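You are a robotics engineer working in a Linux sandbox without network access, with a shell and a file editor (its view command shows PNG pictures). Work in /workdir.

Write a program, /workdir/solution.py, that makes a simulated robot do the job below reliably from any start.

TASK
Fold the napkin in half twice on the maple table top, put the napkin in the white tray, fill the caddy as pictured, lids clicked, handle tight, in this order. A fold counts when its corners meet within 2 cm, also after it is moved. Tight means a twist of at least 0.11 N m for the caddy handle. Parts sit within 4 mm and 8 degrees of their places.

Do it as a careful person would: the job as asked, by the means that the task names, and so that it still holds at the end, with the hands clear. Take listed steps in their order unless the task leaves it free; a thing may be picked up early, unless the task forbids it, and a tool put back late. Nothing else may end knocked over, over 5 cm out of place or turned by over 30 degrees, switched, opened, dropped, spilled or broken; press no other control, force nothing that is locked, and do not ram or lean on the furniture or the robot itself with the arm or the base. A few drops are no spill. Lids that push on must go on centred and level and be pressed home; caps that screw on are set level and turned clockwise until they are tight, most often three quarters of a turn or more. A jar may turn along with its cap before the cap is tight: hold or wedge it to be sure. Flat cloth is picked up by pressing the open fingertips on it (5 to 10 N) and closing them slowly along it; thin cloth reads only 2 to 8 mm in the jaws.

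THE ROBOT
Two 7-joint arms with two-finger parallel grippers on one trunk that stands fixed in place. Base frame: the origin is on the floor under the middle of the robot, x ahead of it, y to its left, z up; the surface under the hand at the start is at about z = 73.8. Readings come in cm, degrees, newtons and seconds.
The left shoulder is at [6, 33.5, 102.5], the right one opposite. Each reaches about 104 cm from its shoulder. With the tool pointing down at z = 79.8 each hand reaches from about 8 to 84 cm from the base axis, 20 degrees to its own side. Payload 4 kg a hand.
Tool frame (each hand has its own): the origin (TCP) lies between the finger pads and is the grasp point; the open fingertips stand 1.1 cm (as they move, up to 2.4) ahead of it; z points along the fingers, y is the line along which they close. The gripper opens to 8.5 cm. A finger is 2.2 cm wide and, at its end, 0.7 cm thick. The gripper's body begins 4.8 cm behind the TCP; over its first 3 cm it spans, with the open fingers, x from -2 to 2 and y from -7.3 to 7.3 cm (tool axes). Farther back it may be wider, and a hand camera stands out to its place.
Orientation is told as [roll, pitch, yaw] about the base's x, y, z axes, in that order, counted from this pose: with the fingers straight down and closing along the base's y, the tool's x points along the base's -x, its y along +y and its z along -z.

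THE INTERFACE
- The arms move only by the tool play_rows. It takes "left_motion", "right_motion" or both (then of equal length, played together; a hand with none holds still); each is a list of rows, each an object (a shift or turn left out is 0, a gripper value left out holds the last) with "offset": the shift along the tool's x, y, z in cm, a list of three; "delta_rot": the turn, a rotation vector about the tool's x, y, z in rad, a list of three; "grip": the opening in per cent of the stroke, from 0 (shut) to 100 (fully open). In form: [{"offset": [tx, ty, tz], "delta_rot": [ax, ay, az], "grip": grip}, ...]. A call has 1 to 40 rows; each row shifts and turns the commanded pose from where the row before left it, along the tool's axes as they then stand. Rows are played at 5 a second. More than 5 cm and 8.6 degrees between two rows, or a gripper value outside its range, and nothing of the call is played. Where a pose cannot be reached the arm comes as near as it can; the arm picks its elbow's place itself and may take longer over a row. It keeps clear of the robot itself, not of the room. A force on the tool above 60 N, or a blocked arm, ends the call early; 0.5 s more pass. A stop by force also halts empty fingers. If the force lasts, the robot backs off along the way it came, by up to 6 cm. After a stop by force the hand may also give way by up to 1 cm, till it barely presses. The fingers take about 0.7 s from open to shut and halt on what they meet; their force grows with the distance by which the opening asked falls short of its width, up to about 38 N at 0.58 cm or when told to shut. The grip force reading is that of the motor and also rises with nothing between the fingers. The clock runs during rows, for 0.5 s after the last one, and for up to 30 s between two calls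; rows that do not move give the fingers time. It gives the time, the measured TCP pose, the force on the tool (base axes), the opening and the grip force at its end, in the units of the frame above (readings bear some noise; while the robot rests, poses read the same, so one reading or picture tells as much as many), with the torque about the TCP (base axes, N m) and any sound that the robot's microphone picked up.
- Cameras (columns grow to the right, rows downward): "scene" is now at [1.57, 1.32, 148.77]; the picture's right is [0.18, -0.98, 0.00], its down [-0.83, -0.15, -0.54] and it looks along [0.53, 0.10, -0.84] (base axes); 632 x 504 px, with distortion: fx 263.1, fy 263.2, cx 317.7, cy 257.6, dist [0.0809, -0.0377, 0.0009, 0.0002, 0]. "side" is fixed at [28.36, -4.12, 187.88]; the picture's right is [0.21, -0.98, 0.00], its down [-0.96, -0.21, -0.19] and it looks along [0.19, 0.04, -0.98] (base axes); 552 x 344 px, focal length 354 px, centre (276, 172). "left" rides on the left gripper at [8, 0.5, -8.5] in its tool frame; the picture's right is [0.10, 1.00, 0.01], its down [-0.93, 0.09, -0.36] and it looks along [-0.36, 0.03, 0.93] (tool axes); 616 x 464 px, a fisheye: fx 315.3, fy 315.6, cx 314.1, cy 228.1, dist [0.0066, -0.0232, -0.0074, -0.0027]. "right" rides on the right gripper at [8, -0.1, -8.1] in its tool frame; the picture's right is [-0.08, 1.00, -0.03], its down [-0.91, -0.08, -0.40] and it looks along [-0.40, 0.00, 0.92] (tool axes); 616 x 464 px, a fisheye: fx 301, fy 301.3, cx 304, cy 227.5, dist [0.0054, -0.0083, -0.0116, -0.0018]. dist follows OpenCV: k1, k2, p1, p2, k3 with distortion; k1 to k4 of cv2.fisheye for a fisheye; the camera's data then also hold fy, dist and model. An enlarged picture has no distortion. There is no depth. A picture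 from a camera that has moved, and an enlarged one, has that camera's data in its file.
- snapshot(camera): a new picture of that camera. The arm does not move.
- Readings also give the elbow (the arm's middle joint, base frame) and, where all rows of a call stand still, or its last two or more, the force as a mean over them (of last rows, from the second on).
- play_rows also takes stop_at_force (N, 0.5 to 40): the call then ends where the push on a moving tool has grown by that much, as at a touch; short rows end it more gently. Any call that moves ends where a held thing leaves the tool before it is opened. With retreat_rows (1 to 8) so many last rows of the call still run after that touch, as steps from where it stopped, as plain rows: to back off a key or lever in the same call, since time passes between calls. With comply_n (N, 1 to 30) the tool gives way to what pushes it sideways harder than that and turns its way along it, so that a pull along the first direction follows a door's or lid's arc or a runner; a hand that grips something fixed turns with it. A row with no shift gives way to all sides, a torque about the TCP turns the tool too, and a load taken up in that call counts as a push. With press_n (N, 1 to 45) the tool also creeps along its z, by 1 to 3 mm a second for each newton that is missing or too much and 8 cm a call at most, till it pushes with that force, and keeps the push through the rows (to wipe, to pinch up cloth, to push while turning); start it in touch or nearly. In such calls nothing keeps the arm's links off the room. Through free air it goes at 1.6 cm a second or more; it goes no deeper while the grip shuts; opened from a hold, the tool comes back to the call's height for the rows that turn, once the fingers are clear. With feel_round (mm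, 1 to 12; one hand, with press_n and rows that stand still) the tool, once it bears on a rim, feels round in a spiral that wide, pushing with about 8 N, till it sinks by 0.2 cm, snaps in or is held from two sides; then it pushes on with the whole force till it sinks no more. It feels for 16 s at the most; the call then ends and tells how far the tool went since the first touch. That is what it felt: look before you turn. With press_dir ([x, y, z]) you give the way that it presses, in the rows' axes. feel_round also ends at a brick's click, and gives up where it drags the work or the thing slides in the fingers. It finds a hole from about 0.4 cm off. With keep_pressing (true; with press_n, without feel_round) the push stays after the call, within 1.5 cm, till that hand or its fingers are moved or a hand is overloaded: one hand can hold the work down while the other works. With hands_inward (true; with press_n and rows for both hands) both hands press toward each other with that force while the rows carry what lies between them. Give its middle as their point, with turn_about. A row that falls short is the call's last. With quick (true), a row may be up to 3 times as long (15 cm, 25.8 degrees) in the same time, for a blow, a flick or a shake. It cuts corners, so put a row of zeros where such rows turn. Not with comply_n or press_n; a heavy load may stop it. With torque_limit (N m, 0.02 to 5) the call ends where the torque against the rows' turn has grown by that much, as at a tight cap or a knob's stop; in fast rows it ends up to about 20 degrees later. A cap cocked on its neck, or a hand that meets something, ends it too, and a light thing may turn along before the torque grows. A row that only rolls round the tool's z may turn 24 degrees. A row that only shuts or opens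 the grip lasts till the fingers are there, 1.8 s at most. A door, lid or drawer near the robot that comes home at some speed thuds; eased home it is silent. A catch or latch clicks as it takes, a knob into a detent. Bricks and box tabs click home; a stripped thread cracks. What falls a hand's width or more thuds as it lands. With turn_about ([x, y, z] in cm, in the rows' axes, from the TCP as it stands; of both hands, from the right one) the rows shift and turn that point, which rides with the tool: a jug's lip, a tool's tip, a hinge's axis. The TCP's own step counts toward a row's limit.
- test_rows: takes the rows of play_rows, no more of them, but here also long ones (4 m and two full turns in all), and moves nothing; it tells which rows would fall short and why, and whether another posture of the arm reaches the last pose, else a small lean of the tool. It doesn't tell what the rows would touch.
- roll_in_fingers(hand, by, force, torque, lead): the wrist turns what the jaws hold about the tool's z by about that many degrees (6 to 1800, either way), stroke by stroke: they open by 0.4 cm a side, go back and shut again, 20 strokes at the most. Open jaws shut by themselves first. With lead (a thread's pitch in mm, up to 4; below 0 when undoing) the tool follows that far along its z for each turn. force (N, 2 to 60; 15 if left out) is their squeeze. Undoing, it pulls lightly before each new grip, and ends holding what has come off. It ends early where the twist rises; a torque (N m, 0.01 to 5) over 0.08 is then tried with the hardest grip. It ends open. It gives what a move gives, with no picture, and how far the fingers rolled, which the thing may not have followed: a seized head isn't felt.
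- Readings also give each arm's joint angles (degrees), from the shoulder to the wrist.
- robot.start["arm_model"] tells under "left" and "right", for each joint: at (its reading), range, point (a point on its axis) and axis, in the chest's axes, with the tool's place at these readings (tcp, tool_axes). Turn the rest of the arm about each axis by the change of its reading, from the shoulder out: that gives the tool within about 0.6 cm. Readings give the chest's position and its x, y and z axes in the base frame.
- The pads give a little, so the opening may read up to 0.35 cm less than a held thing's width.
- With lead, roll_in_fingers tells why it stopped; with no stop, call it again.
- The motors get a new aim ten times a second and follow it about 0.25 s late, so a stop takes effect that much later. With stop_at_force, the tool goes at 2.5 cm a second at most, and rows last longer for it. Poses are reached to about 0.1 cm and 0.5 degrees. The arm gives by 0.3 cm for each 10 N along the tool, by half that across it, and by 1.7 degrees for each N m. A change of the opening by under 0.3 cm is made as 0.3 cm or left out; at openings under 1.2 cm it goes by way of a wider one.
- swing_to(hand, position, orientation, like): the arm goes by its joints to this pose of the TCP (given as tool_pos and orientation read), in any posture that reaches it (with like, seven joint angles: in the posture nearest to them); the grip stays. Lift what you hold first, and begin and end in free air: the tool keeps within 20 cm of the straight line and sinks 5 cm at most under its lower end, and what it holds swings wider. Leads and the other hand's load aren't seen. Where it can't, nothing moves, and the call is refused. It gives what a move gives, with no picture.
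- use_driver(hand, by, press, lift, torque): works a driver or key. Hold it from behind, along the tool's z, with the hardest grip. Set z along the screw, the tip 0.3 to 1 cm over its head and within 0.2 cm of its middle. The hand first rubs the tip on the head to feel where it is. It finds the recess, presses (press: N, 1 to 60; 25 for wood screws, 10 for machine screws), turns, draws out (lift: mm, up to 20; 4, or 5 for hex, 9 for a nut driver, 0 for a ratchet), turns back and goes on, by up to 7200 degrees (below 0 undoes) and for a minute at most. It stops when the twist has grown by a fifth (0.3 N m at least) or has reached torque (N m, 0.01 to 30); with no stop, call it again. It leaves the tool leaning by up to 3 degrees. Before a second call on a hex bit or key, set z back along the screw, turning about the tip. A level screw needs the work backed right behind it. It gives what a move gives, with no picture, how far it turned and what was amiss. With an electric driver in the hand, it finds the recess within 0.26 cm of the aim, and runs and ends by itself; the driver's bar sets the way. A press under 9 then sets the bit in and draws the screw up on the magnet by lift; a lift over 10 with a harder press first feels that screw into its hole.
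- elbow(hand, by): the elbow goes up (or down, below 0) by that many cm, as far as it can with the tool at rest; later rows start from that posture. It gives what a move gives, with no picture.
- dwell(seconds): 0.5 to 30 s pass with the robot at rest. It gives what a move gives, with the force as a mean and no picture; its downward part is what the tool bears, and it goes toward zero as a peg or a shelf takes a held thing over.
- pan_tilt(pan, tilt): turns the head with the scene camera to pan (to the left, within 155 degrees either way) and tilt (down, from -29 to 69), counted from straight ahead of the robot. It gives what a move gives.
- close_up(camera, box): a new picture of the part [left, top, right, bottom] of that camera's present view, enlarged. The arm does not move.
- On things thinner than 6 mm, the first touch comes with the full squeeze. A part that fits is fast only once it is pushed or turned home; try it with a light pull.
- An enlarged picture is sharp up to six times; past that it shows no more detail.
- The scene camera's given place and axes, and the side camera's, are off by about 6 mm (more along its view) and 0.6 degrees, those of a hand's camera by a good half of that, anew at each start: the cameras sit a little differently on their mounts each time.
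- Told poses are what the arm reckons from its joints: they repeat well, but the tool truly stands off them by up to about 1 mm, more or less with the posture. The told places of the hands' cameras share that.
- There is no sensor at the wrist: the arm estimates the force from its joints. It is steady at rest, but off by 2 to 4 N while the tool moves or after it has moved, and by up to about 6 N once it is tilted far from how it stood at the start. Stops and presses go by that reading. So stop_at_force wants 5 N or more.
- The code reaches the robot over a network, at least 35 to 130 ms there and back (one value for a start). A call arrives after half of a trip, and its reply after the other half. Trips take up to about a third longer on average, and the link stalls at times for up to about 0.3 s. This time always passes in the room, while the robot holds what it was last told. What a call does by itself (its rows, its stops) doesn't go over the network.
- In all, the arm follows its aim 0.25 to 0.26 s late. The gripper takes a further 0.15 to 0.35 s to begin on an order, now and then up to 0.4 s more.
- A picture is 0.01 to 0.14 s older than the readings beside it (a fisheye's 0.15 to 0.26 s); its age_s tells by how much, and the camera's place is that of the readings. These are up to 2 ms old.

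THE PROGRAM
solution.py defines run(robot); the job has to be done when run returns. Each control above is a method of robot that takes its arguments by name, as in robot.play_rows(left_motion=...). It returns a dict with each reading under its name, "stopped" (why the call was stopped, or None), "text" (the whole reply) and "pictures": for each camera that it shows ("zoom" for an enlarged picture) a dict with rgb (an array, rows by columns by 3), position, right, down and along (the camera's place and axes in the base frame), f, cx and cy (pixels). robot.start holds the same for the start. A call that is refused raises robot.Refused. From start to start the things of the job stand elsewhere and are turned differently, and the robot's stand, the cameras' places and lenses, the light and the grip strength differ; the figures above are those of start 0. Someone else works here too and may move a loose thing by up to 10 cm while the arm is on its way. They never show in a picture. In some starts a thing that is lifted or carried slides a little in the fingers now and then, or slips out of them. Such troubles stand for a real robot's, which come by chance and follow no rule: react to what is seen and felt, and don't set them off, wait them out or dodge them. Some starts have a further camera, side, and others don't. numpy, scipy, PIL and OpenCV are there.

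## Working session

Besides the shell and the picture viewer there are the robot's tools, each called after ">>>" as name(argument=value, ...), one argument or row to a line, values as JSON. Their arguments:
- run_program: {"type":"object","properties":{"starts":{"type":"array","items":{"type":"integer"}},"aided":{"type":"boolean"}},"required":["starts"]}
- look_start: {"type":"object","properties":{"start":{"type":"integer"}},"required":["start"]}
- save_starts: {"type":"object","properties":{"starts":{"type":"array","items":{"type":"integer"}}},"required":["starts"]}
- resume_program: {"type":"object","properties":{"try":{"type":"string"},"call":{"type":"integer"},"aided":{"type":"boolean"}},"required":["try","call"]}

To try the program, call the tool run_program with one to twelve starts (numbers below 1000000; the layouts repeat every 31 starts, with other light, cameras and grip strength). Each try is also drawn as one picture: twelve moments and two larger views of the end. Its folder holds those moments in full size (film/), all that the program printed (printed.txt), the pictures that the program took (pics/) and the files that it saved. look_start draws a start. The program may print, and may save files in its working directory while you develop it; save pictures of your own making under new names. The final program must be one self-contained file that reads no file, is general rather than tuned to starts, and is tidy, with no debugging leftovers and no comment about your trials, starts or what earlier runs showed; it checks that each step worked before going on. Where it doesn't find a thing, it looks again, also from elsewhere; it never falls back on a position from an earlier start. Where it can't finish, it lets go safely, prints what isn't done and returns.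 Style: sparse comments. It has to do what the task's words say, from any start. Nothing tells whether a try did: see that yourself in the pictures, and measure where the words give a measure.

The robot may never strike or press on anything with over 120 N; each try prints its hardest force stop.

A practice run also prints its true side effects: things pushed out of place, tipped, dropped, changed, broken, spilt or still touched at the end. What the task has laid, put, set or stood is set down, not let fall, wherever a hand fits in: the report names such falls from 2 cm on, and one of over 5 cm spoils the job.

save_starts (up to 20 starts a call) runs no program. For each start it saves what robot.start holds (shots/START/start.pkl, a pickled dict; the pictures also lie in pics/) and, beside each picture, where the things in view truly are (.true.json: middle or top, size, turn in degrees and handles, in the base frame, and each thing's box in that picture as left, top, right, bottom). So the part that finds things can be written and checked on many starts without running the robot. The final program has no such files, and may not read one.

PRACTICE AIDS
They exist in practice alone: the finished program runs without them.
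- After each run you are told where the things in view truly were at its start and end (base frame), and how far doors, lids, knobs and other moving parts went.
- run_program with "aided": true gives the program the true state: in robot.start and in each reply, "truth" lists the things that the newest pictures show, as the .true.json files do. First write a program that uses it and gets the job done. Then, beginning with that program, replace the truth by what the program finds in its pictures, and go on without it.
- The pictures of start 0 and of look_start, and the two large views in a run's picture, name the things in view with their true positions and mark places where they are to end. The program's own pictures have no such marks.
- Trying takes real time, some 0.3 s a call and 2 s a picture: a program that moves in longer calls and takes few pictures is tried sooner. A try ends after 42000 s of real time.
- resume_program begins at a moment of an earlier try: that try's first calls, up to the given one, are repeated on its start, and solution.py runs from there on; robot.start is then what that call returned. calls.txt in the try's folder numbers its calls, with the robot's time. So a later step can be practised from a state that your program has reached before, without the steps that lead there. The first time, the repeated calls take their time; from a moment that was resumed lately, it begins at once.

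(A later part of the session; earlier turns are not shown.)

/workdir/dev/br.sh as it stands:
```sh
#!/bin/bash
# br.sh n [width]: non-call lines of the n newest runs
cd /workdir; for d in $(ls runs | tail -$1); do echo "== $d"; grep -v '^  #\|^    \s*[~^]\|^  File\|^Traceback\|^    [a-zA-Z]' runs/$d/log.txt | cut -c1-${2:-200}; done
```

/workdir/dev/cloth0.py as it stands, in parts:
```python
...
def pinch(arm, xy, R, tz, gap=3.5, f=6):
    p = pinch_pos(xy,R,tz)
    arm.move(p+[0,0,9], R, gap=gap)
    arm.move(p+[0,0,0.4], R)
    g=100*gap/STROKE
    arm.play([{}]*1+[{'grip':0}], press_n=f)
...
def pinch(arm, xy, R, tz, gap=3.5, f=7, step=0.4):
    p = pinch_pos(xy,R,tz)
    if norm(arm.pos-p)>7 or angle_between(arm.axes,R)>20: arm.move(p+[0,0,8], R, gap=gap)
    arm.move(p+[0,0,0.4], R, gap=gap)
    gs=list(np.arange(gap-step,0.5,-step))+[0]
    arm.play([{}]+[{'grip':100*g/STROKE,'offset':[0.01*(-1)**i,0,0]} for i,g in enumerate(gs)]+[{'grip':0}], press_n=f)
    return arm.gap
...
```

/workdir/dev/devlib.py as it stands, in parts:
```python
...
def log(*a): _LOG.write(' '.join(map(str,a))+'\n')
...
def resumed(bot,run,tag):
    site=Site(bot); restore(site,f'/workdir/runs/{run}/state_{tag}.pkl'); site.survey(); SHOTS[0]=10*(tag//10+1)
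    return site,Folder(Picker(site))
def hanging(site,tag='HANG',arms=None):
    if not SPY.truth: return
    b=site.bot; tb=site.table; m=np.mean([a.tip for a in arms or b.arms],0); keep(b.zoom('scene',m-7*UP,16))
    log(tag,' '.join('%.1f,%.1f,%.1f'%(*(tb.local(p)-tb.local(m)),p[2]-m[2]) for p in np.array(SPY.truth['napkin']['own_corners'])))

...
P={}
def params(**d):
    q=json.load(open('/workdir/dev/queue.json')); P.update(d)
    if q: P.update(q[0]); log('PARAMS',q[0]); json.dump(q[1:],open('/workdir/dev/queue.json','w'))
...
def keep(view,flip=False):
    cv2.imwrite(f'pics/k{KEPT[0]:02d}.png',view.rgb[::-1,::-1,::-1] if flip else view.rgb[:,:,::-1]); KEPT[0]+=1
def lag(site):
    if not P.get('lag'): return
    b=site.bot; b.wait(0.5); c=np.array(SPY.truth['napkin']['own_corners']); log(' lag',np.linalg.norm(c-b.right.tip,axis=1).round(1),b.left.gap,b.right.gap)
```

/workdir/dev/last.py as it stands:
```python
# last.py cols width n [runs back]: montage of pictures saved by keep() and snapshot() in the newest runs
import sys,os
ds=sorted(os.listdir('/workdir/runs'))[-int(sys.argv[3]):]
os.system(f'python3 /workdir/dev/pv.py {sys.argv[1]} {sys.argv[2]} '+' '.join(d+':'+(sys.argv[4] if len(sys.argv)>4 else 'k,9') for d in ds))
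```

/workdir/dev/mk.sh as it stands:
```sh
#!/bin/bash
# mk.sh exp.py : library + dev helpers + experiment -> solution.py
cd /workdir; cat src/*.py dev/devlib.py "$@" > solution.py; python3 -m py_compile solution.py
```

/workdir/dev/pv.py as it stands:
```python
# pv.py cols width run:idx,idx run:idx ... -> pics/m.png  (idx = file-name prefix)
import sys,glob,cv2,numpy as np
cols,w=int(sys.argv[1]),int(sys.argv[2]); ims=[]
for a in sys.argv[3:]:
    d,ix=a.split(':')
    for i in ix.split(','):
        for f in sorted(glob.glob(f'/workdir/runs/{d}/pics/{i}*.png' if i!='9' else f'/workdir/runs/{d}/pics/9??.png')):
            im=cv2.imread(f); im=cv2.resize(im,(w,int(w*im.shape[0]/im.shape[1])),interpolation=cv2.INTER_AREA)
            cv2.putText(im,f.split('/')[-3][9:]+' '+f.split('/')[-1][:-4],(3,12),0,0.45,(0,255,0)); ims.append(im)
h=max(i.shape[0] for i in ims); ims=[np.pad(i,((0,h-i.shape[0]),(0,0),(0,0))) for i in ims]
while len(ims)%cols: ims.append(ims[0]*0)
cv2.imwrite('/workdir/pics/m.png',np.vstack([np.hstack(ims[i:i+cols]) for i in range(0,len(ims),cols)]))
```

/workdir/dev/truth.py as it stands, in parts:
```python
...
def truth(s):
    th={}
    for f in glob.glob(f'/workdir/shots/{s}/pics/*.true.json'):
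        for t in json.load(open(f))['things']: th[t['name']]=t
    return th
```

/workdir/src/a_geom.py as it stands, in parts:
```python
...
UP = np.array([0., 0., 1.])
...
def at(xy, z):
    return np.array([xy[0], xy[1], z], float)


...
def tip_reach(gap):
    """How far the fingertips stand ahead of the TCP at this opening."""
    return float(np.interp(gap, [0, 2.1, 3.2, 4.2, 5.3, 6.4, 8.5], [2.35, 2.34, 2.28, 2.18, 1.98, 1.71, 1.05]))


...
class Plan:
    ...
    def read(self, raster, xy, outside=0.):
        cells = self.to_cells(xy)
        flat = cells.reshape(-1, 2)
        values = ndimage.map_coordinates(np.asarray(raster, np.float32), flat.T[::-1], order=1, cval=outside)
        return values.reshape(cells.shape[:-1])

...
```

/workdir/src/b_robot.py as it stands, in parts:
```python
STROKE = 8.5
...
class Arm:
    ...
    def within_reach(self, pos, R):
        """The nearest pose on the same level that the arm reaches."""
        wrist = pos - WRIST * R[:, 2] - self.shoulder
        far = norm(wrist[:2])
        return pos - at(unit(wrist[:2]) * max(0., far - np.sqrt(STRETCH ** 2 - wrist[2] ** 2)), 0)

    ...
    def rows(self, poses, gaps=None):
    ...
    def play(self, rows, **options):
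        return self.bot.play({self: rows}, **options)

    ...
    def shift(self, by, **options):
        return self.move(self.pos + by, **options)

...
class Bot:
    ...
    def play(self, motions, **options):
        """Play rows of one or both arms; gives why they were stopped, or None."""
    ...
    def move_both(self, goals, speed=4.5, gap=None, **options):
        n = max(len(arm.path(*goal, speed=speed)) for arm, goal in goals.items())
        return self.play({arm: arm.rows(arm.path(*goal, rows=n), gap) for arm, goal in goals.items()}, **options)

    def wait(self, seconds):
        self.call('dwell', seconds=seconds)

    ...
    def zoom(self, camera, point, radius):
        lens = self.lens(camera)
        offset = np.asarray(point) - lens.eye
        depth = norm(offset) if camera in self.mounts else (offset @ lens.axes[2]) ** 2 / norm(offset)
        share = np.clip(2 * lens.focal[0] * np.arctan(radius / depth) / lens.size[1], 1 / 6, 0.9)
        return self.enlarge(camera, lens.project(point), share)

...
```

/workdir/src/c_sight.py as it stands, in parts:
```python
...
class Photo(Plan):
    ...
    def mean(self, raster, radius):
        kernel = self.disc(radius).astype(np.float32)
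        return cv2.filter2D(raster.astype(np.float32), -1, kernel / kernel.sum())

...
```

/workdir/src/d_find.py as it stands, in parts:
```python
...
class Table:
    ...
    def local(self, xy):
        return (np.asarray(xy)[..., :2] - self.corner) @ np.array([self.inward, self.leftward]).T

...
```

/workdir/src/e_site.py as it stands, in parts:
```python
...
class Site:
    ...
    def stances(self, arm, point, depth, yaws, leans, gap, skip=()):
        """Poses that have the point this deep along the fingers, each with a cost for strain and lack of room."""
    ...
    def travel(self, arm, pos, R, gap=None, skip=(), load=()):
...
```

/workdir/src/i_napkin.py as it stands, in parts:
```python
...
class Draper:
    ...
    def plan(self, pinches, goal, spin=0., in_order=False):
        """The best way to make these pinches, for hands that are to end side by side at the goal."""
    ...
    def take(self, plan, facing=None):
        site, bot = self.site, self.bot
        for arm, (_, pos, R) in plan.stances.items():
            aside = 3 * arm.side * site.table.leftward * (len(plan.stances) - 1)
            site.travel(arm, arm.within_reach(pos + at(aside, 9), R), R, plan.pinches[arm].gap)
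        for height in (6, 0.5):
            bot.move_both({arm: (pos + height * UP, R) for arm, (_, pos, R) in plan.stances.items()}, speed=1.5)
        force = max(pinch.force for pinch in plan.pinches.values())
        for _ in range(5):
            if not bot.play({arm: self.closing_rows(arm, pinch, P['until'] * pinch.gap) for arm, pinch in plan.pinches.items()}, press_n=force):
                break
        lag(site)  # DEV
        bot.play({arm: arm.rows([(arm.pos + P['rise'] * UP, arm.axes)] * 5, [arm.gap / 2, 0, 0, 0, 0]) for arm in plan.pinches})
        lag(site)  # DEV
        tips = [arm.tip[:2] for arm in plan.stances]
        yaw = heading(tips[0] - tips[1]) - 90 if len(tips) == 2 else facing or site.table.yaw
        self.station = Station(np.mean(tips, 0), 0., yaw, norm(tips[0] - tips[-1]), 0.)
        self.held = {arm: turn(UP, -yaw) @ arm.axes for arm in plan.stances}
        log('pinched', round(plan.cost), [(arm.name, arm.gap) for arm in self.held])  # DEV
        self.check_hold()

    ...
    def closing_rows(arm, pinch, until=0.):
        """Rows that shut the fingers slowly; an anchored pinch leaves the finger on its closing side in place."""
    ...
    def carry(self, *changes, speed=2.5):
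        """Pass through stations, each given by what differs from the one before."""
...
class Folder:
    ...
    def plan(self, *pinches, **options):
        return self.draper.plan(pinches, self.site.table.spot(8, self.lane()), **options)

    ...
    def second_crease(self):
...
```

```bash
cd /workdir && python3 - <<'E'
s=open('src/i_napkin.py').read()
s=s.replace("""        lag(site)  # DEV
        bot.play({arm: arm.rows([(arm.pos + P['rise'] * UP, arm.axes)] * 5, [arm.gap / 2, 0, 0, 0, 0]) for arm in plan.pinches})
        lag(site)  # DEV
""","""        lag(site)  # DEV
""").replace("self.closing_rows(arm, pinch, P['until'] * pinch.gap)","self.closing_rows(arm, pinch)")
open('src/i_napkin.py','w').write(s)
E
cat > dev/t7.py <<'E'
@guarded
def run(bot):
    params(in_l=2.5,in_r=2.2,g2=8,f2=10,lag=1,up=4,down=3,open=4.5)
    site,F=resumed(bot,'035_start0',20); tb=site.table; L,A=bot.arms; D=F.draper
    def see(): lag(site); keep(bot.zoom('right',A.tip,7),True)
    D.take(F.second_crease()); keep(bot.zoom('right',A.tip,7),True)
    D.carry(dict(height=P['up']),speed=0.7); see()
    A.play([{'grip':100*P['open']/STROKE}]+[{}]*4); see()
    A.shift(-P['down']*UP,speed=0.7); see()
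    A.play([{'grip':g} for g in np.linspace(100*P['open']/STROKE,0,6)[1:]]); see()
    bot.move_both({a:(a.pos+13*UP,None) for a in bot.arms},speed=1.5); see()
    hanging(site)
E
dev/mk.sh dev/t7.py
```

```text
(no output)
```

>>> resume_program(
  try="035_start0",
  call=206,
  aided=true,
)

```text
start 0: the program ran to its end; ended at 432 s after 33 calls; force stops 0; side effects: ws napkin is still touched; picture: runs/055_start0/film.png
truly, at the start (base frame, cm): napkin middle [58.8, 9.7, 75.5], its own corners [[51.7, 19.1, 73.9], [52.2, 12.8, 74.0], [70.7, -1.1, 73.8], [52.4, 11.7, 75.3]], 29% lying open; maple table top top [65.0, 47.8, 73.8], turned -85.0 degrees; tray top [54.9, 37.4, 74.2], turned -43.0 degrees; sprinkle caddy middle [66.1, -14.7, 75.6], turned 87.0 degrees; pink sprinkle shaker middle [48.4, -32.0, 76.8], turned -78.0 degrees; blue sprinkle shaker middle [49.6, 0.3, 76.8], turned 144.0 degrees; yellow sprinkle shaker middle [64.6, -24.9, 76.8], turned 72.0 degrees; purple sprinkle shaker middle [41.8, -23.1, 76.8], turned -140.0 degrees; pink shaker lid middle [55.4, -6.7, 74.5], turned -41.0 degrees; blue shaker lid middle [52.1, -25.4, 74.5], turned -132.0 degrees; yellow shaker lid middle [50.4, -17.3, 74.5], turned -33.0 degrees; purple shaker lid middle [74.0, -31.8, 74.5], turned -22.0 degrees; caddy handle middle [42.2, -31.2, 75.2], turned -63.0 degrees; white tray middle [54.9, 37.4, 74.8], turned -43.0 degrees
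truly, at the end (base frame, cm): napkin middle [45.9, 5.5, 83.4], its own corners [[38.9, 5.5, 75.8], [39.1, 3.9, 76.0], [40.1, 3.9, 74.4], [40.4, 4.9, 74.1]], 7% lying open; maple table top top [65.0, 47.8, 73.8], turned -85.0 degrees; tray top [54.9, 37.4, 74.2], turned -43.0 degrees; sprinkle caddy middle [66.1, -14.7, 75.6], turned 87.0 degrees; pink sprinkle shaker middle [48.4, -32.0, 76.8], turned -78.0 degrees; blue sprinkle shaker middle [58.5, -29.9, 76.8], turned 114.0 degrees; yellow sprinkle shaker middle [64.6, -24.9, 76.8], turned 72.0 degrees; purple sprinkle shaker middle [41.8, -23.1, 76.8], turned -140.0 degrees; pink shaker lid middle [43.3, -16.3, 74.5], turned -31.0 degrees; blue shaker lid middle [52.1, -25.4, 74.5], turned -132.0 degrees; yellow shaker lid middle [50.4, -17.3, 74.5], turned -33.0 degrees; purple shaker lid middle [74.0, -31.8, 74.5], turned -22.0 degrees; caddy handle middle [42.2, -31.2, 75.2], turned -63.0 degrees; white tray middle [54.9, 37.4, 74.8], turned -43.0 degrees; caddy leaflet middle [88.1, -0.4, 87.0], turned -77.0 degrees
```

```bash
cd /workdir && dev/br.sh 1; python3 dev/last.py 4 400 1
```

```text
== 055_start0
crease [17.24 43.44] [ 5.84 43.61]
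 lag [12.8 12.9 14.3 13.9] 0.35 0.29
pinched 45 [('left', 0.35), ('right', 0.29)]
carried [(1.0, 0), (0.7, 0)]
 lag [12.6 12.3 13.7 14. ] 0.29 0.29
 lag [12.7 12.3 13.7 14. ] 0.29 4.55
 lag [12.3 12.  13.4 13.6] 0.29 4.55
 lag [11.3 11.3 12.8 12.8] 0.29 0.29
 lag [11.3 11.1 12.6 12.9] 0.29 0.29
HANG -6.4,0.6,-12.6 -6.4,-0.9,-12.4 -5.4,-1.1,-14.0 -5.0,-0.2,-14.3
```

View /workdir/pics/m.png

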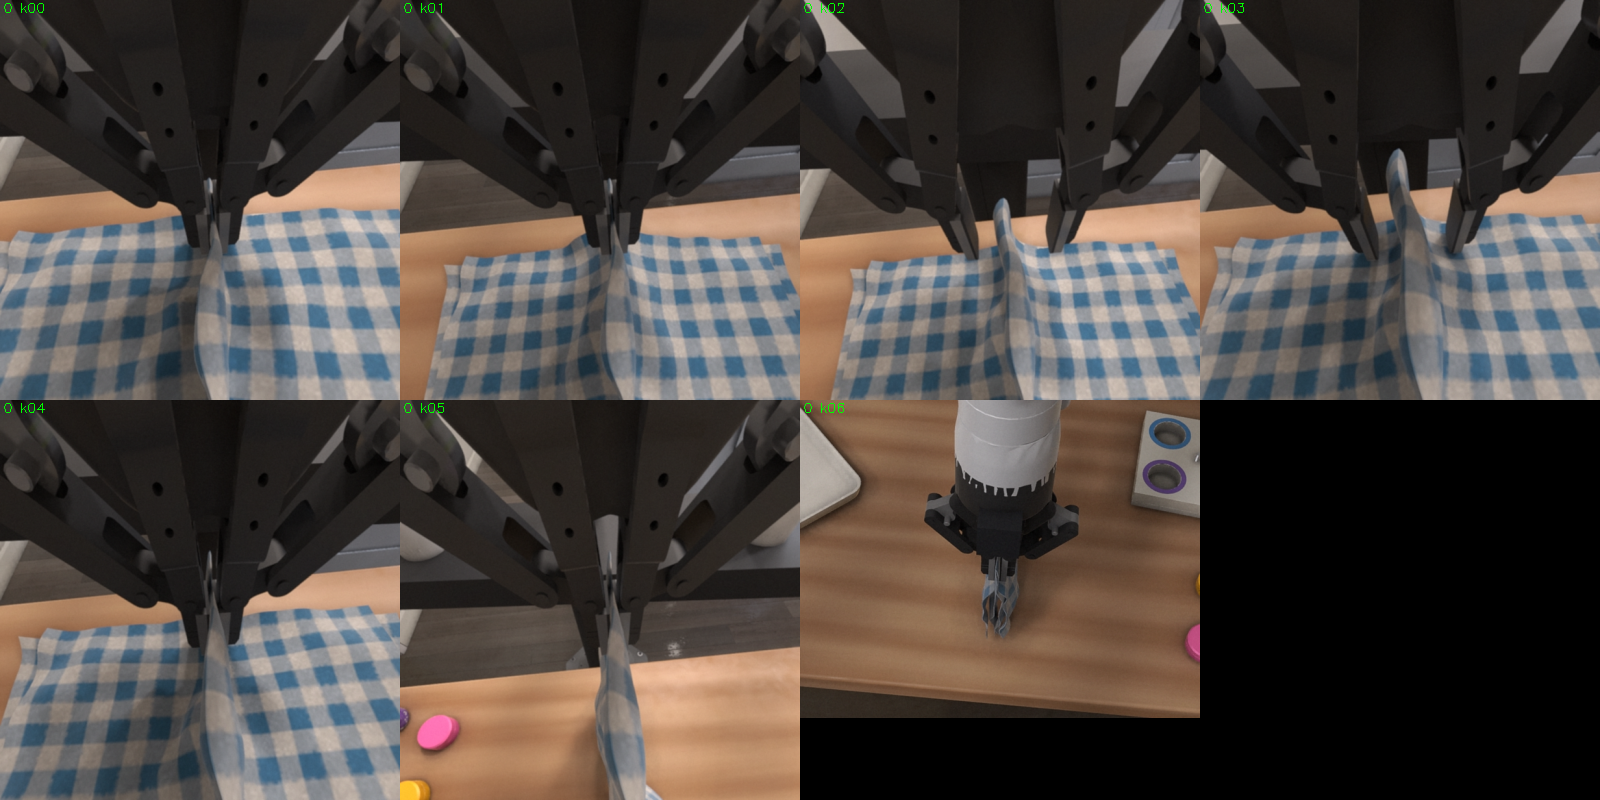

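```bash
cd /workdir && cat >> dev/devlib.py <<'E'
def lag2(site,tag=''):
    b=site.bot; b.wait(0.5); c=site.table.local(np.array(SPY.truth['napkin']['own_corners']))
    log(' ',tag,'len %.1f lag %.1f %.1f across %.1f %.1f s %.1f %.1f mid %.1f'%(c[0,1]-c[1,1],c[3,1]-c[0,1],c[1,1]-c[2,1],c[3,0]-c[0,0],c[2,0]-c[1,0],c[0,0],c[1,0],c[:,1].mean()-site.table.local(b.right.tip)[1]),b.left.gap,b.right.gap)
E
cat > dev/t7.py <<'E'
@guarded
def run(bot):
    params(in_l=4,in_r=2.5,g2=8,f2=8,lag=1,to=4.5,n=2)
    site,F=resumed(bot,'035_start0',20); tb=site.table; L,A=bot.arms; D=F.draper
    def see(): keep(bot.zoom('right',A.tip,7),True)
    plan=F.second_crease()
    for arm,(_,pos,R) in plan.stances.items():
        site.travel(arm, arm.within_reach(pos + at(3*arm.side*tb.leftward, 9), R), R, 8)
    def to(h,gap,speed=1.5):
        bot.move_both({arm:(pos+h*UP+R[:,2]*(tip_reach(8)-tip_reach(gap)),R) for arm,(_,pos,R) in plan.stances.items()},speed=speed)
    to(6,8); lag2(site)
    for i in range(P['n']):
        to(0.5,8)
        bot.play({arm:D.closing_rows(arm,p,P['to']) for arm,p in plan.pinches.items()},press_n=P['f2']); lag2(site,'stroke'); see()
        to(1.2,P['to'])
        if i<P['n']-1: bot.play({arm:[{'grip':800/8.5},{}] for arm in bot.arms})
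        lag2(site,'open')
    for g in (3,2,1,0):
        bot.play({arm:[{'grip':g*100/8.5},{}] for arm in bot.arms}); lag2(site,g)
        if g in (2,0): see()
    lag(site)
    bot.move_both({a:(a.pos+14*UP,None) for a in bot.arms},speed=1.5); lag(site); see()
    hanging(site)
E
dev/mk.sh dev/t7.py
```

```text
(no output)
```

>>> resume_program(
  try="035_start0",
  call=206,
  aided=true,
)

```text
start 0: the program ran to its end; ended at 432 s after 42 calls; force stops 0; side effects: ws napkin is still touched; picture: runs/056_start0/film.png
truly, at the start (base frame, cm): napkin middle [58.8, 9.7, 75.5], its own corners [[51.7, 19.1, 73.9], [52.2, 12.8, 74.0], [70.7, -1.1, 73.8], [52.4, 11.7, 75.3]], 29% lying open; maple table top top [65.0, 47.8, 73.8], turned -85.0 degrees; tray top [54.9, 37.4, 74.2], turned -43.0 degrees; sprinkle caddy middle [66.1, -14.7, 75.6], turned 87.0 degrees; pink sprinkle shaker middle [48.4, -32.0, 76.8], turned -78.0 degrees; blue sprinkle shaker middle [49.6, 0.3, 76.8], turned 144.0 degrees; yellow sprinkle shaker middle [64.6, -24.9, 76.8], turned 72.0 degrees; purple sprinkle shaker middle [41.8, -23.1, 76.8], turned -140.0 degrees; pink shaker lid middle [55.4, -6.7, 74.5], turned -41.0 degrees; blue shaker lid middle [52.1, -25.4, 74.5], turned -132.0 degrees; yellow shaker lid middle [50.4, -17.3, 74.5], turned -33.0 degrees; purple shaker lid middle [74.0, -31.8, 74.5], turned -22.0 degrees; caddy handle middle [42.2, -31.2, 75.2], turned -63.0 degrees; white tray middle [54.9, 37.4, 74.8], turned -43.0 degrees
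truly, at the end (base frame, cm): napkin middle [45.7, 5.6, 83.7], its own corners [[38.0, 5.0, 76.4], [38.5, 3.9, 76.9], [39.4, 3.7, 75.2], [39.1, 4.9, 75.3]], 5% lying open; maple table top top [65.0, 47.8, 73.8], turned -85.0 degrees; tray top [54.9, 37.4, 74.2], turned -43.0 degrees; sprinkle caddy middle [66.1, -14.7, 75.6], turned 87.0 degrees; pink sprinkle shaker middle [48.4, -32.0, 76.8], turned -78.0 degrees; blue sprinkle shaker middle [58.5, -29.9, 76.8], turned 114.0 degrees; yellow sprinkle shaker middle [64.6, -24.9, 76.8], turned 72.0 degrees; purple sprinkle shaker middle [41.8, -23.1, 76.8], turned -140.0 degrees; pink shaker lid middle [43.3, -16.3, 74.5], turned -31.0 degrees; blue shaker lid middle [52.1, -25.4, 74.5], turned -132.0 degrees; yellow shaker lid middle [50.4, -17.3, 74.5], turned -33.0 degrees; purple shaker lid middle [74.0, -31.8, 74.5], turned -22.0 degrees; caddy handle middle [42.2, -31.2, 75.2], turned -63.0 degrees; white tray middle [54.9, 37.4, 74.8], turned -43.0 degrees; caddy leaflet middle [88.1, -0.4, 87.0], turned -77.0 degrees
```

```bash
cd /workdir && dev/br.sh 1; python3 dev/last.py 3 400 1
```

```text
== 056_start0
crease [15.74 43.44] [ 6.14 43.62]
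   len 31.9 lag -0.3 0.4 across -0.2 0.1 s 4.3 4.1 mid -0.0 8.03 8.0
  stroke len 28.4 lag -0.3 0.5 across -0.1 -0.0 s 4.5 3.7 mid 0.0 4.29 4.41
  open len 28.4 lag -0.2 0.4 across -0.1 0.1 s 4.2 3.9 mid 0.2 8.03 8.0
  stroke len 24.7 lag -0.3 0.5 across -0.1 0.1 s 4.4 3.6 mid 0.2 4.32 4.23
  open len 24.9 lag -0.2 0.4 across -0.1 0.1 s 4.2 3.7 mid 0.3 4.55 4.47
  3 len 24.9 lag -0.2 0.4 across -0.1 0.1 s 4.2 3.7 mid 0.3 3.04 2.96
  2 len 24.9 lag -0.2 0.4 across -0.1 0.1 s 4.2 3.8 mid 0.3 1.97 2.0
  1 len 24.3 lag 0.0 0.6 across 0.0 0.1 s 4.3 4.2 mid 0.2 0.93 0.99
  0 len 23.0 lag 0.6 0.9 across 0.6 0.3 s 3.9 4.3 mid 0.1 0.29 0.35
 lag [11.9 11.5 12.4 12.4] 0.29 0.35
 lag [12.3 11.8 13.3 13.2] 0.29 0.29
HANG -7.1,0.2,-12.2 -6.7,-1.0,-11.7 -5.9,-1.3,-13.4 -6.1,-0.0,-13.3
```

View /workdir/pics/m.png

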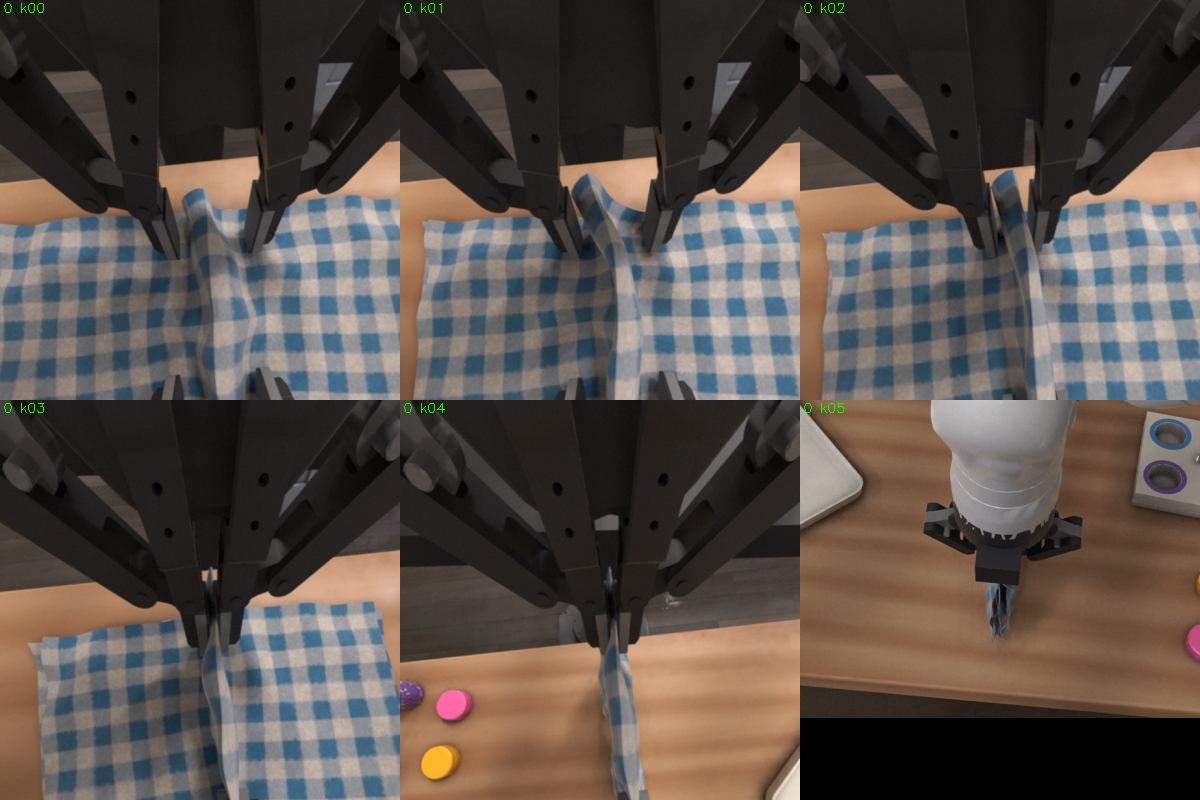

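```bash
cd /workdir; sed -i "s/to=4.5,n=2)/to=4.5,n=3,h=0.7)/; s/        to(1.2,P\['to'\])/        to(1.2 if i<P['n']-1 else P['h'],P['to'])/; s/for g in (3,2,1,0)/for g in (2,1,0)/" dev/t7.py && dev/mk.sh dev/t7.py
```

```text
(no output)
```

>>> resume_program(
  try="035_start0",
  call=206,
  aided=true,
)

```text
start 0: the program ran to its end; ended at 425 s after 47 calls; force stops 0; side effects: ws napkin is still touched; picture: runs/057_start0/film.png
truly, at the start (base frame, cm): napkin middle [58.8, 9.7, 75.5], its own corners [[51.7, 19.1, 73.9], [52.2, 12.8, 74.0], [70.7, -1.1, 73.8], [52.4, 11.7, 75.3]], 29% lying open; maple table top top [65.0, 47.8, 73.8], turned -85.0 degrees; tray top [54.9, 37.4, 74.2], turned -43.0 degrees; sprinkle caddy middle [66.1, -14.7, 75.6], turned 87.0 degrees; pink sprinkle shaker middle [48.4, -32.0, 76.8], turned -78.0 degrees; blue sprinkle shaker middle [49.6, 0.3, 76.8], turned 144.0 degrees; yellow sprinkle shaker middle [64.6, -24.9, 76.8], turned 72.0 degrees; purple sprinkle shaker middle [41.8, -23.1, 76.8], turned -140.0 degrees; pink shaker lid middle [55.4, -6.7, 74.5], turned -41.0 degrees; blue shaker lid middle [52.1, -25.4, 74.5], turned -132.0 degrees; yellow shaker lid middle [50.4, -17.3, 74.5], turned -33.0 degrees; purple shaker lid middle [74.0, -31.8, 74.5], turned -22.0 degrees; caddy handle middle [42.2, -31.2, 75.2], turned -63.0 degrees; white tray middle [54.9, 37.4, 74.8], turned -43.0 degrees
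truly, at the end (base frame, cm): napkin middle [45.6, 5.1, 84.8], its own corners [[37.7, 5.2, 78.0], [39.1, 3.8, 78.2], [39.5, 3.5, 76.7], [39.0, 4.5, 76.2]], 7% lying open; maple table top top [65.0, 47.8, 73.8], turned -85.0 degrees; tray top [54.9, 37.4, 74.2], turned -43.0 degrees; sprinkle caddy middle [66.1, -14.7, 75.6], turned 87.0 degrees; pink sprinkle shaker middle [48.4, -32.0, 76.8], turned -78.0 degrees; blue sprinkle shaker middle [58.5, -29.9, 76.8], turned 114.0 degrees; yellow sprinkle shaker middle [64.6, -24.9, 76.8], turned 72.0 degrees; purple sprinkle shaker middle [41.8, -23.1, 76.8], turned -140.0 degrees; pink shaker lid middle [43.3, -16.3, 74.5], turned -31.0 degrees; blue shaker lid middle [52.1, -25.4, 74.5], turned -132.0 degrees; yellow shaker lid middle [50.4, -17.3, 74.5], turned -33.0 degrees; purple shaker lid middle [74.0, -31.8, 74.5], turned -22.0 degrees; caddy handle middle [42.2, -31.2, 75.2], turned -63.0 degrees; white tray middle [54.9, 37.4, 74.8], turned -43.0 degrees; caddy leaflet middle [88.1, -0.4, 87.0], turned -77.0 degrees
```

```bash
cd /workdir && dev/br.sh 1; python3 dev/last.py 4 400 1
```

```text
== 057_start0
crease [15.74 43.44] [ 6.14 43.62]
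   len 31.9 lag -0.3 0.4 across -0.2 0.1 s 4.3 4.1 mid -0.0 8.03 8.0
  stroke len 28.5 lag -0.3 0.4 across -0.1 -0.0 s 4.4 3.8 mid -0.0 4.32 4.29
  open len 28.3 lag -0.3 0.4 across -0.1 -0.0 s 4.0 3.9 mid 0.2 8.09 8.03
  stroke len 24.9 lag -0.3 0.4 across -0.1 -0.0 s 4.0 3.5 mid -0.0 4.35 4.35
  open len 24.9 lag -0.2 0.3 across -0.1 -0.0 s 3.9 3.4 mid 0.1 8.0 8.0
  stroke len 21.3 lag -0.3 0.4 across -0.1 -0.0 s 4.0 3.6 mid 0.0 4.41 4.32
  open len 21.3 lag -0.3 0.4 across -0.1 0.1 s 3.9 3.0 mid 0.1 4.44 4.29
  2 len 19.1 lag 0.9 0.9 across 0.6 0.2 s 3.1 3.1 mid -0.1 1.68 1.83
  1 len 19.2 lag 0.9 0.9 across 0.8 0.3 s 3.2 3.8 mid -0.3 0.75 1.19
  0 len 19.2 lag 1.0 1.2 across 0.8 0.3 s 3.6 4.1 mid -0.1 0.41 0.49
 lag [ 9.9  9.9 11.  10.7] 0.41 0.49
 lag [10.4 10.  11.5 11.9] 0.41 0.49
HANG -7.4,0.5,-10.2 -6.1,-1.0,-10.0 -5.7,-1.3,-11.5 -6.1,-0.3,-12.0
```

View /workdir/pics/m.png

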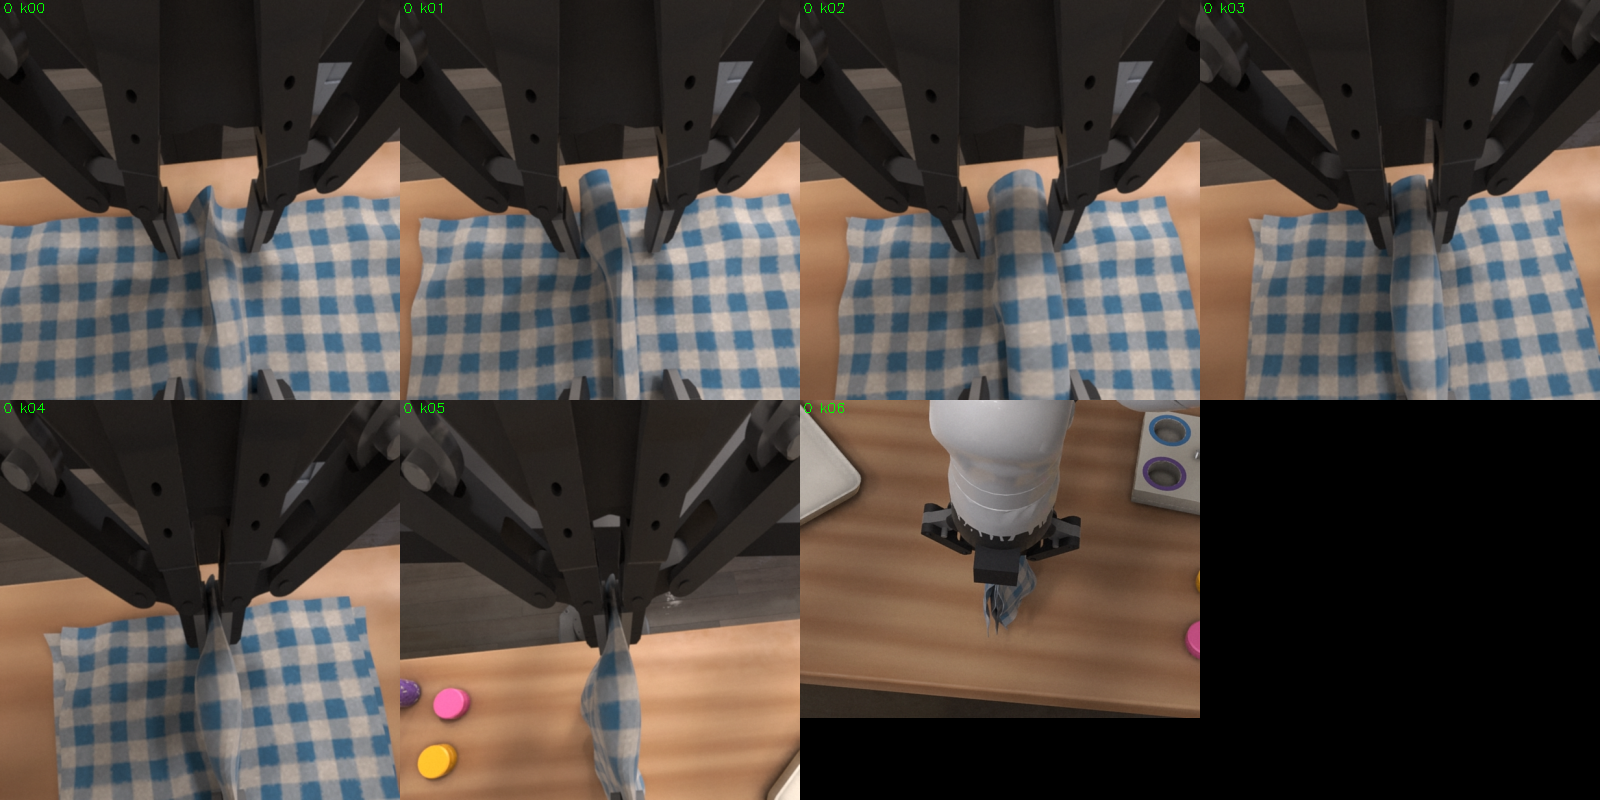

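```bash
cd /workdir; sed -i "s/to=4.5,n=3,h=0.7)/to=4.0,n=2,h=2.2)/" dev/t7.py && dev/mk.sh dev/t7.py
```

```text
(no output)
```

>>> resume_program(
  try="035_start0",
  call=206,
  aided=true,
)

```text
start 0: the program ran to its end; ended at 419 s after 40 calls; force stops 0; side effects: ws napkin is still touched; picture: runs/058_start0/film.png
truly, at the start (base frame, cm): napkin middle [58.8, 9.7, 75.5], its own corners [[51.7, 19.1, 73.9], [52.2, 12.8, 74.0], [70.7, -1.1, 73.8], [52.4, 11.7, 75.3]], 29% lying open; maple table top top [65.0, 47.8, 73.8], turned -85.0 degrees; tray top [54.9, 37.4, 74.2], turned -43.0 degrees; sprinkle caddy middle [66.1, -14.7, 75.6], turned 87.0 degrees; pink sprinkle shaker middle [48.4, -32.0, 76.8], turned -78.0 degrees; blue sprinkle shaker middle [49.6, 0.3, 76.8], turned 144.0 degrees; yellow sprinkle shaker middle [64.6, -24.9, 76.8], turned 72.0 degrees; purple sprinkle shaker middle [41.8, -23.1, 76.8], turned -140.0 degrees; pink shaker lid middle [55.4, -6.7, 74.5], turned -41.0 degrees; blue shaker lid middle [52.1, -25.4, 74.5], turned -132.0 degrees; yellow shaker lid middle [50.4, -17.3, 74.5], turned -33.0 degrees; purple shaker lid middle [74.0, -31.8, 74.5], turned -22.0 degrees; caddy handle middle [42.2, -31.2, 75.2], turned -63.0 degrees; white tray middle [54.9, 37.4, 74.8], turned -43.0 degrees
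truly, at the end (base frame, cm): napkin middle [45.4, 5.6, 84.0], its own corners [[37.4, 5.1, 77.1], [38.2, 4.0, 76.7], [38.9, 4.0, 75.6], [37.5, 4.9, 76.7]], 5% lying open; maple table top top [65.0, 47.8, 73.8], turned -85.0 degrees; tray top [54.9, 37.4, 74.2], turned -43.0 degrees; sprinkle caddy middle [66.1, -14.7, 75.6], turned 87.0 degrees; pink sprinkle shaker middle [48.4, -32.0, 76.8], turned -78.0 degrees; blue sprinkle shaker middle [58.5, -29.9, 76.8], turned 114.0 degrees; yellow sprinkle shaker middle [64.6, -24.9, 76.8], turned 72.0 degrees; purple sprinkle shaker middle [41.8, -23.1, 76.8], turned -140.0 degrees; pink shaker lid middle [43.3, -16.3, 74.5], turned -31.0 degrees; blue shaker lid middle [52.1, -25.4, 74.5], turned -132.0 degrees; yellow shaker lid middle [50.4, -17.3, 74.5], turned -33.0 degrees; purple shaker lid middle [74.0, -31.8, 74.5], turned -22.0 degrees; caddy handle middle [42.2, -31.2, 75.2], turned -63.0 degrees; white tray middle [54.9, 37.4, 74.8], turned -43.0 degrees; caddy leaflet middle [88.1, -0.4, 87.0], turned -77.0 degrees
```

```bash
cd /workdir && dev/br.sh 1; python3 dev/last.py 3 400 1
```

```text
== 058_start0
crease [15.74 43.44] [ 6.14 43.62]
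   len 31.9 lag -0.3 0.4 across -0.2 0.1 s 4.3 4.1 mid -0.0 8.03 8.0
  stroke len 28.0 lag -0.2 0.5 across -0.1 -0.0 s 4.3 3.8 mid -0.0 3.83 3.89
  open len 27.9 lag -0.3 0.4 across -0.1 -0.0 s 4.0 3.9 mid 0.1 8.0 8.09
  stroke len 24.0 lag -0.3 0.4 across -0.1 -0.0 s 4.3 3.8 mid 0.1 3.89 3.89
  open len 24.1 lag -0.3 0.4 across -0.1 -0.0 s 4.1 3.8 mid 0.2 4.12 3.83
  2 len 24.1 lag -0.3 0.4 across -0.1 -0.0 s 4.1 3.8 mid 0.2 2.03 1.97
  1 len 23.6 lag -0.0 0.4 across 0.1 -0.0 s 3.5 3.8 mid 0.0 1.04 1.28
  0 len 23.3 lag -0.0 0.4 across 0.1 0.1 s 3.2 3.8 mid -0.2 0.43 0.32
 lag [12.  12.  12.4 12. ] 0.43 0.32
 lag [12.8 13.1 14.1 13.2] 0.43 0.32
HANG -7.7,0.2,-12.6 -7.0,-0.9,-13.0 -6.3,-1.0,-14.1 -7.6,0.1,-13.0
```

View /workdir/pics/m.png

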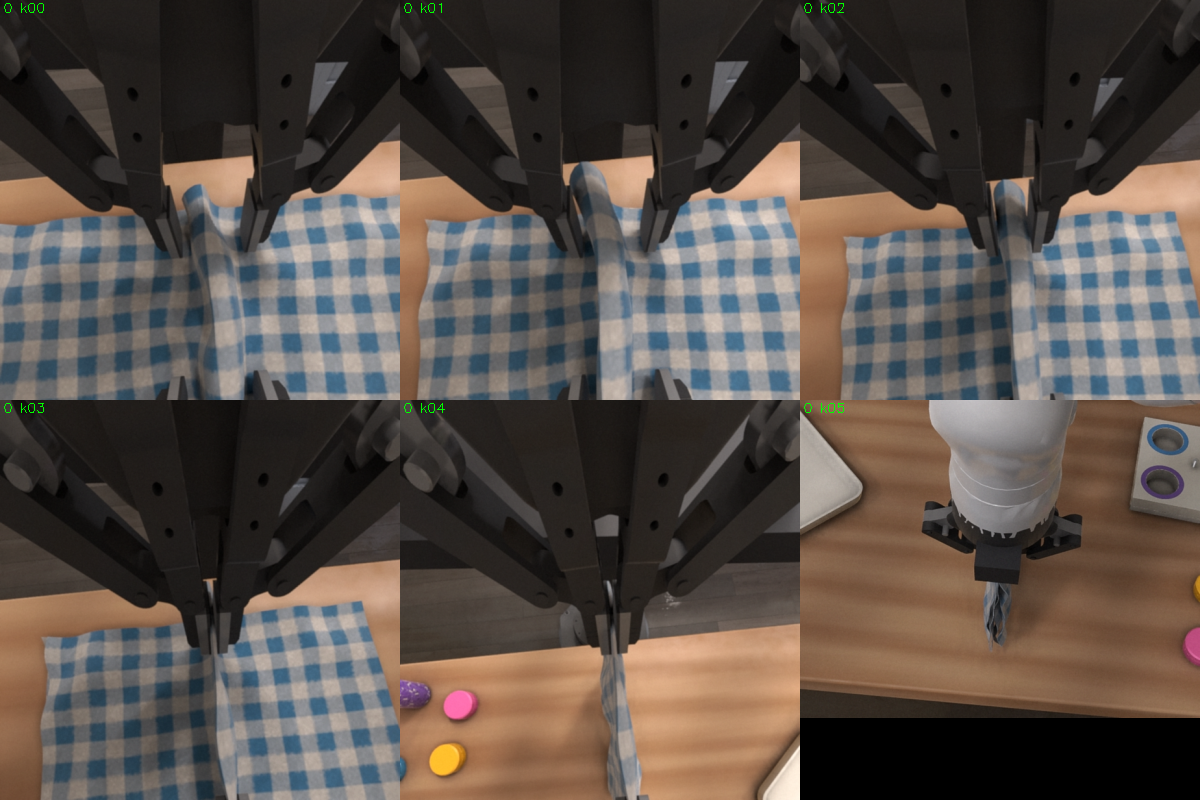

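```bash
cd /workdir; ls runs | grep '^03[345]'; cat dev/pv.py; python3 dev/pv.py 5 330 $(for d in $(ls runs | grep '^033'); do echo $d:9; done) 034_start0:9
```

```text
033_start0
033_start2
033_start22
033_start25
034_start0
035_start0
# pv.py cols width run:idx,idx run:idx ... -> pics/m.png  (idx = file-name prefix)
import sys,glob,cv2,numpy as np
cols,w=int(sys.argv[1]),int(sys.argv[2]); ims=[]
for a in sys.argv[3:]:
    d,ix=a.split(':')
    for i in ix.split(','):
        for f in sorted(glob.glob(f'/workdir/runs/{d}/pics/{i}*.png' if i!='9' else f'/workdir/runs/{d}/pics/9??.png')):
            im=cv2.imread(f); im=cv2.resize(im,(w,int(w*im.shape[0]/im.shape[1])),interpolation=cv2.INTER_AREA)
            cv2.putText(im,f.split('/')[-3][9:]+' '+f.split('/')[-1][:-4],(3,12),0,0.45,(0,255,0)); ims.append(im)
h=max(i.shape[0] for i in ims); ims=[np.pad(i,((0,h-i.shape[0]),(0,0),(0,0))) for i in ims]
while len(ims)%cols: ims.append(ims[0]*0)
cv2.imwrite('/workdir/pics/m.png',np.vstack([np.hstack(ims[i:i+cols]) for i in range(0,len(ims),cols)]))
```

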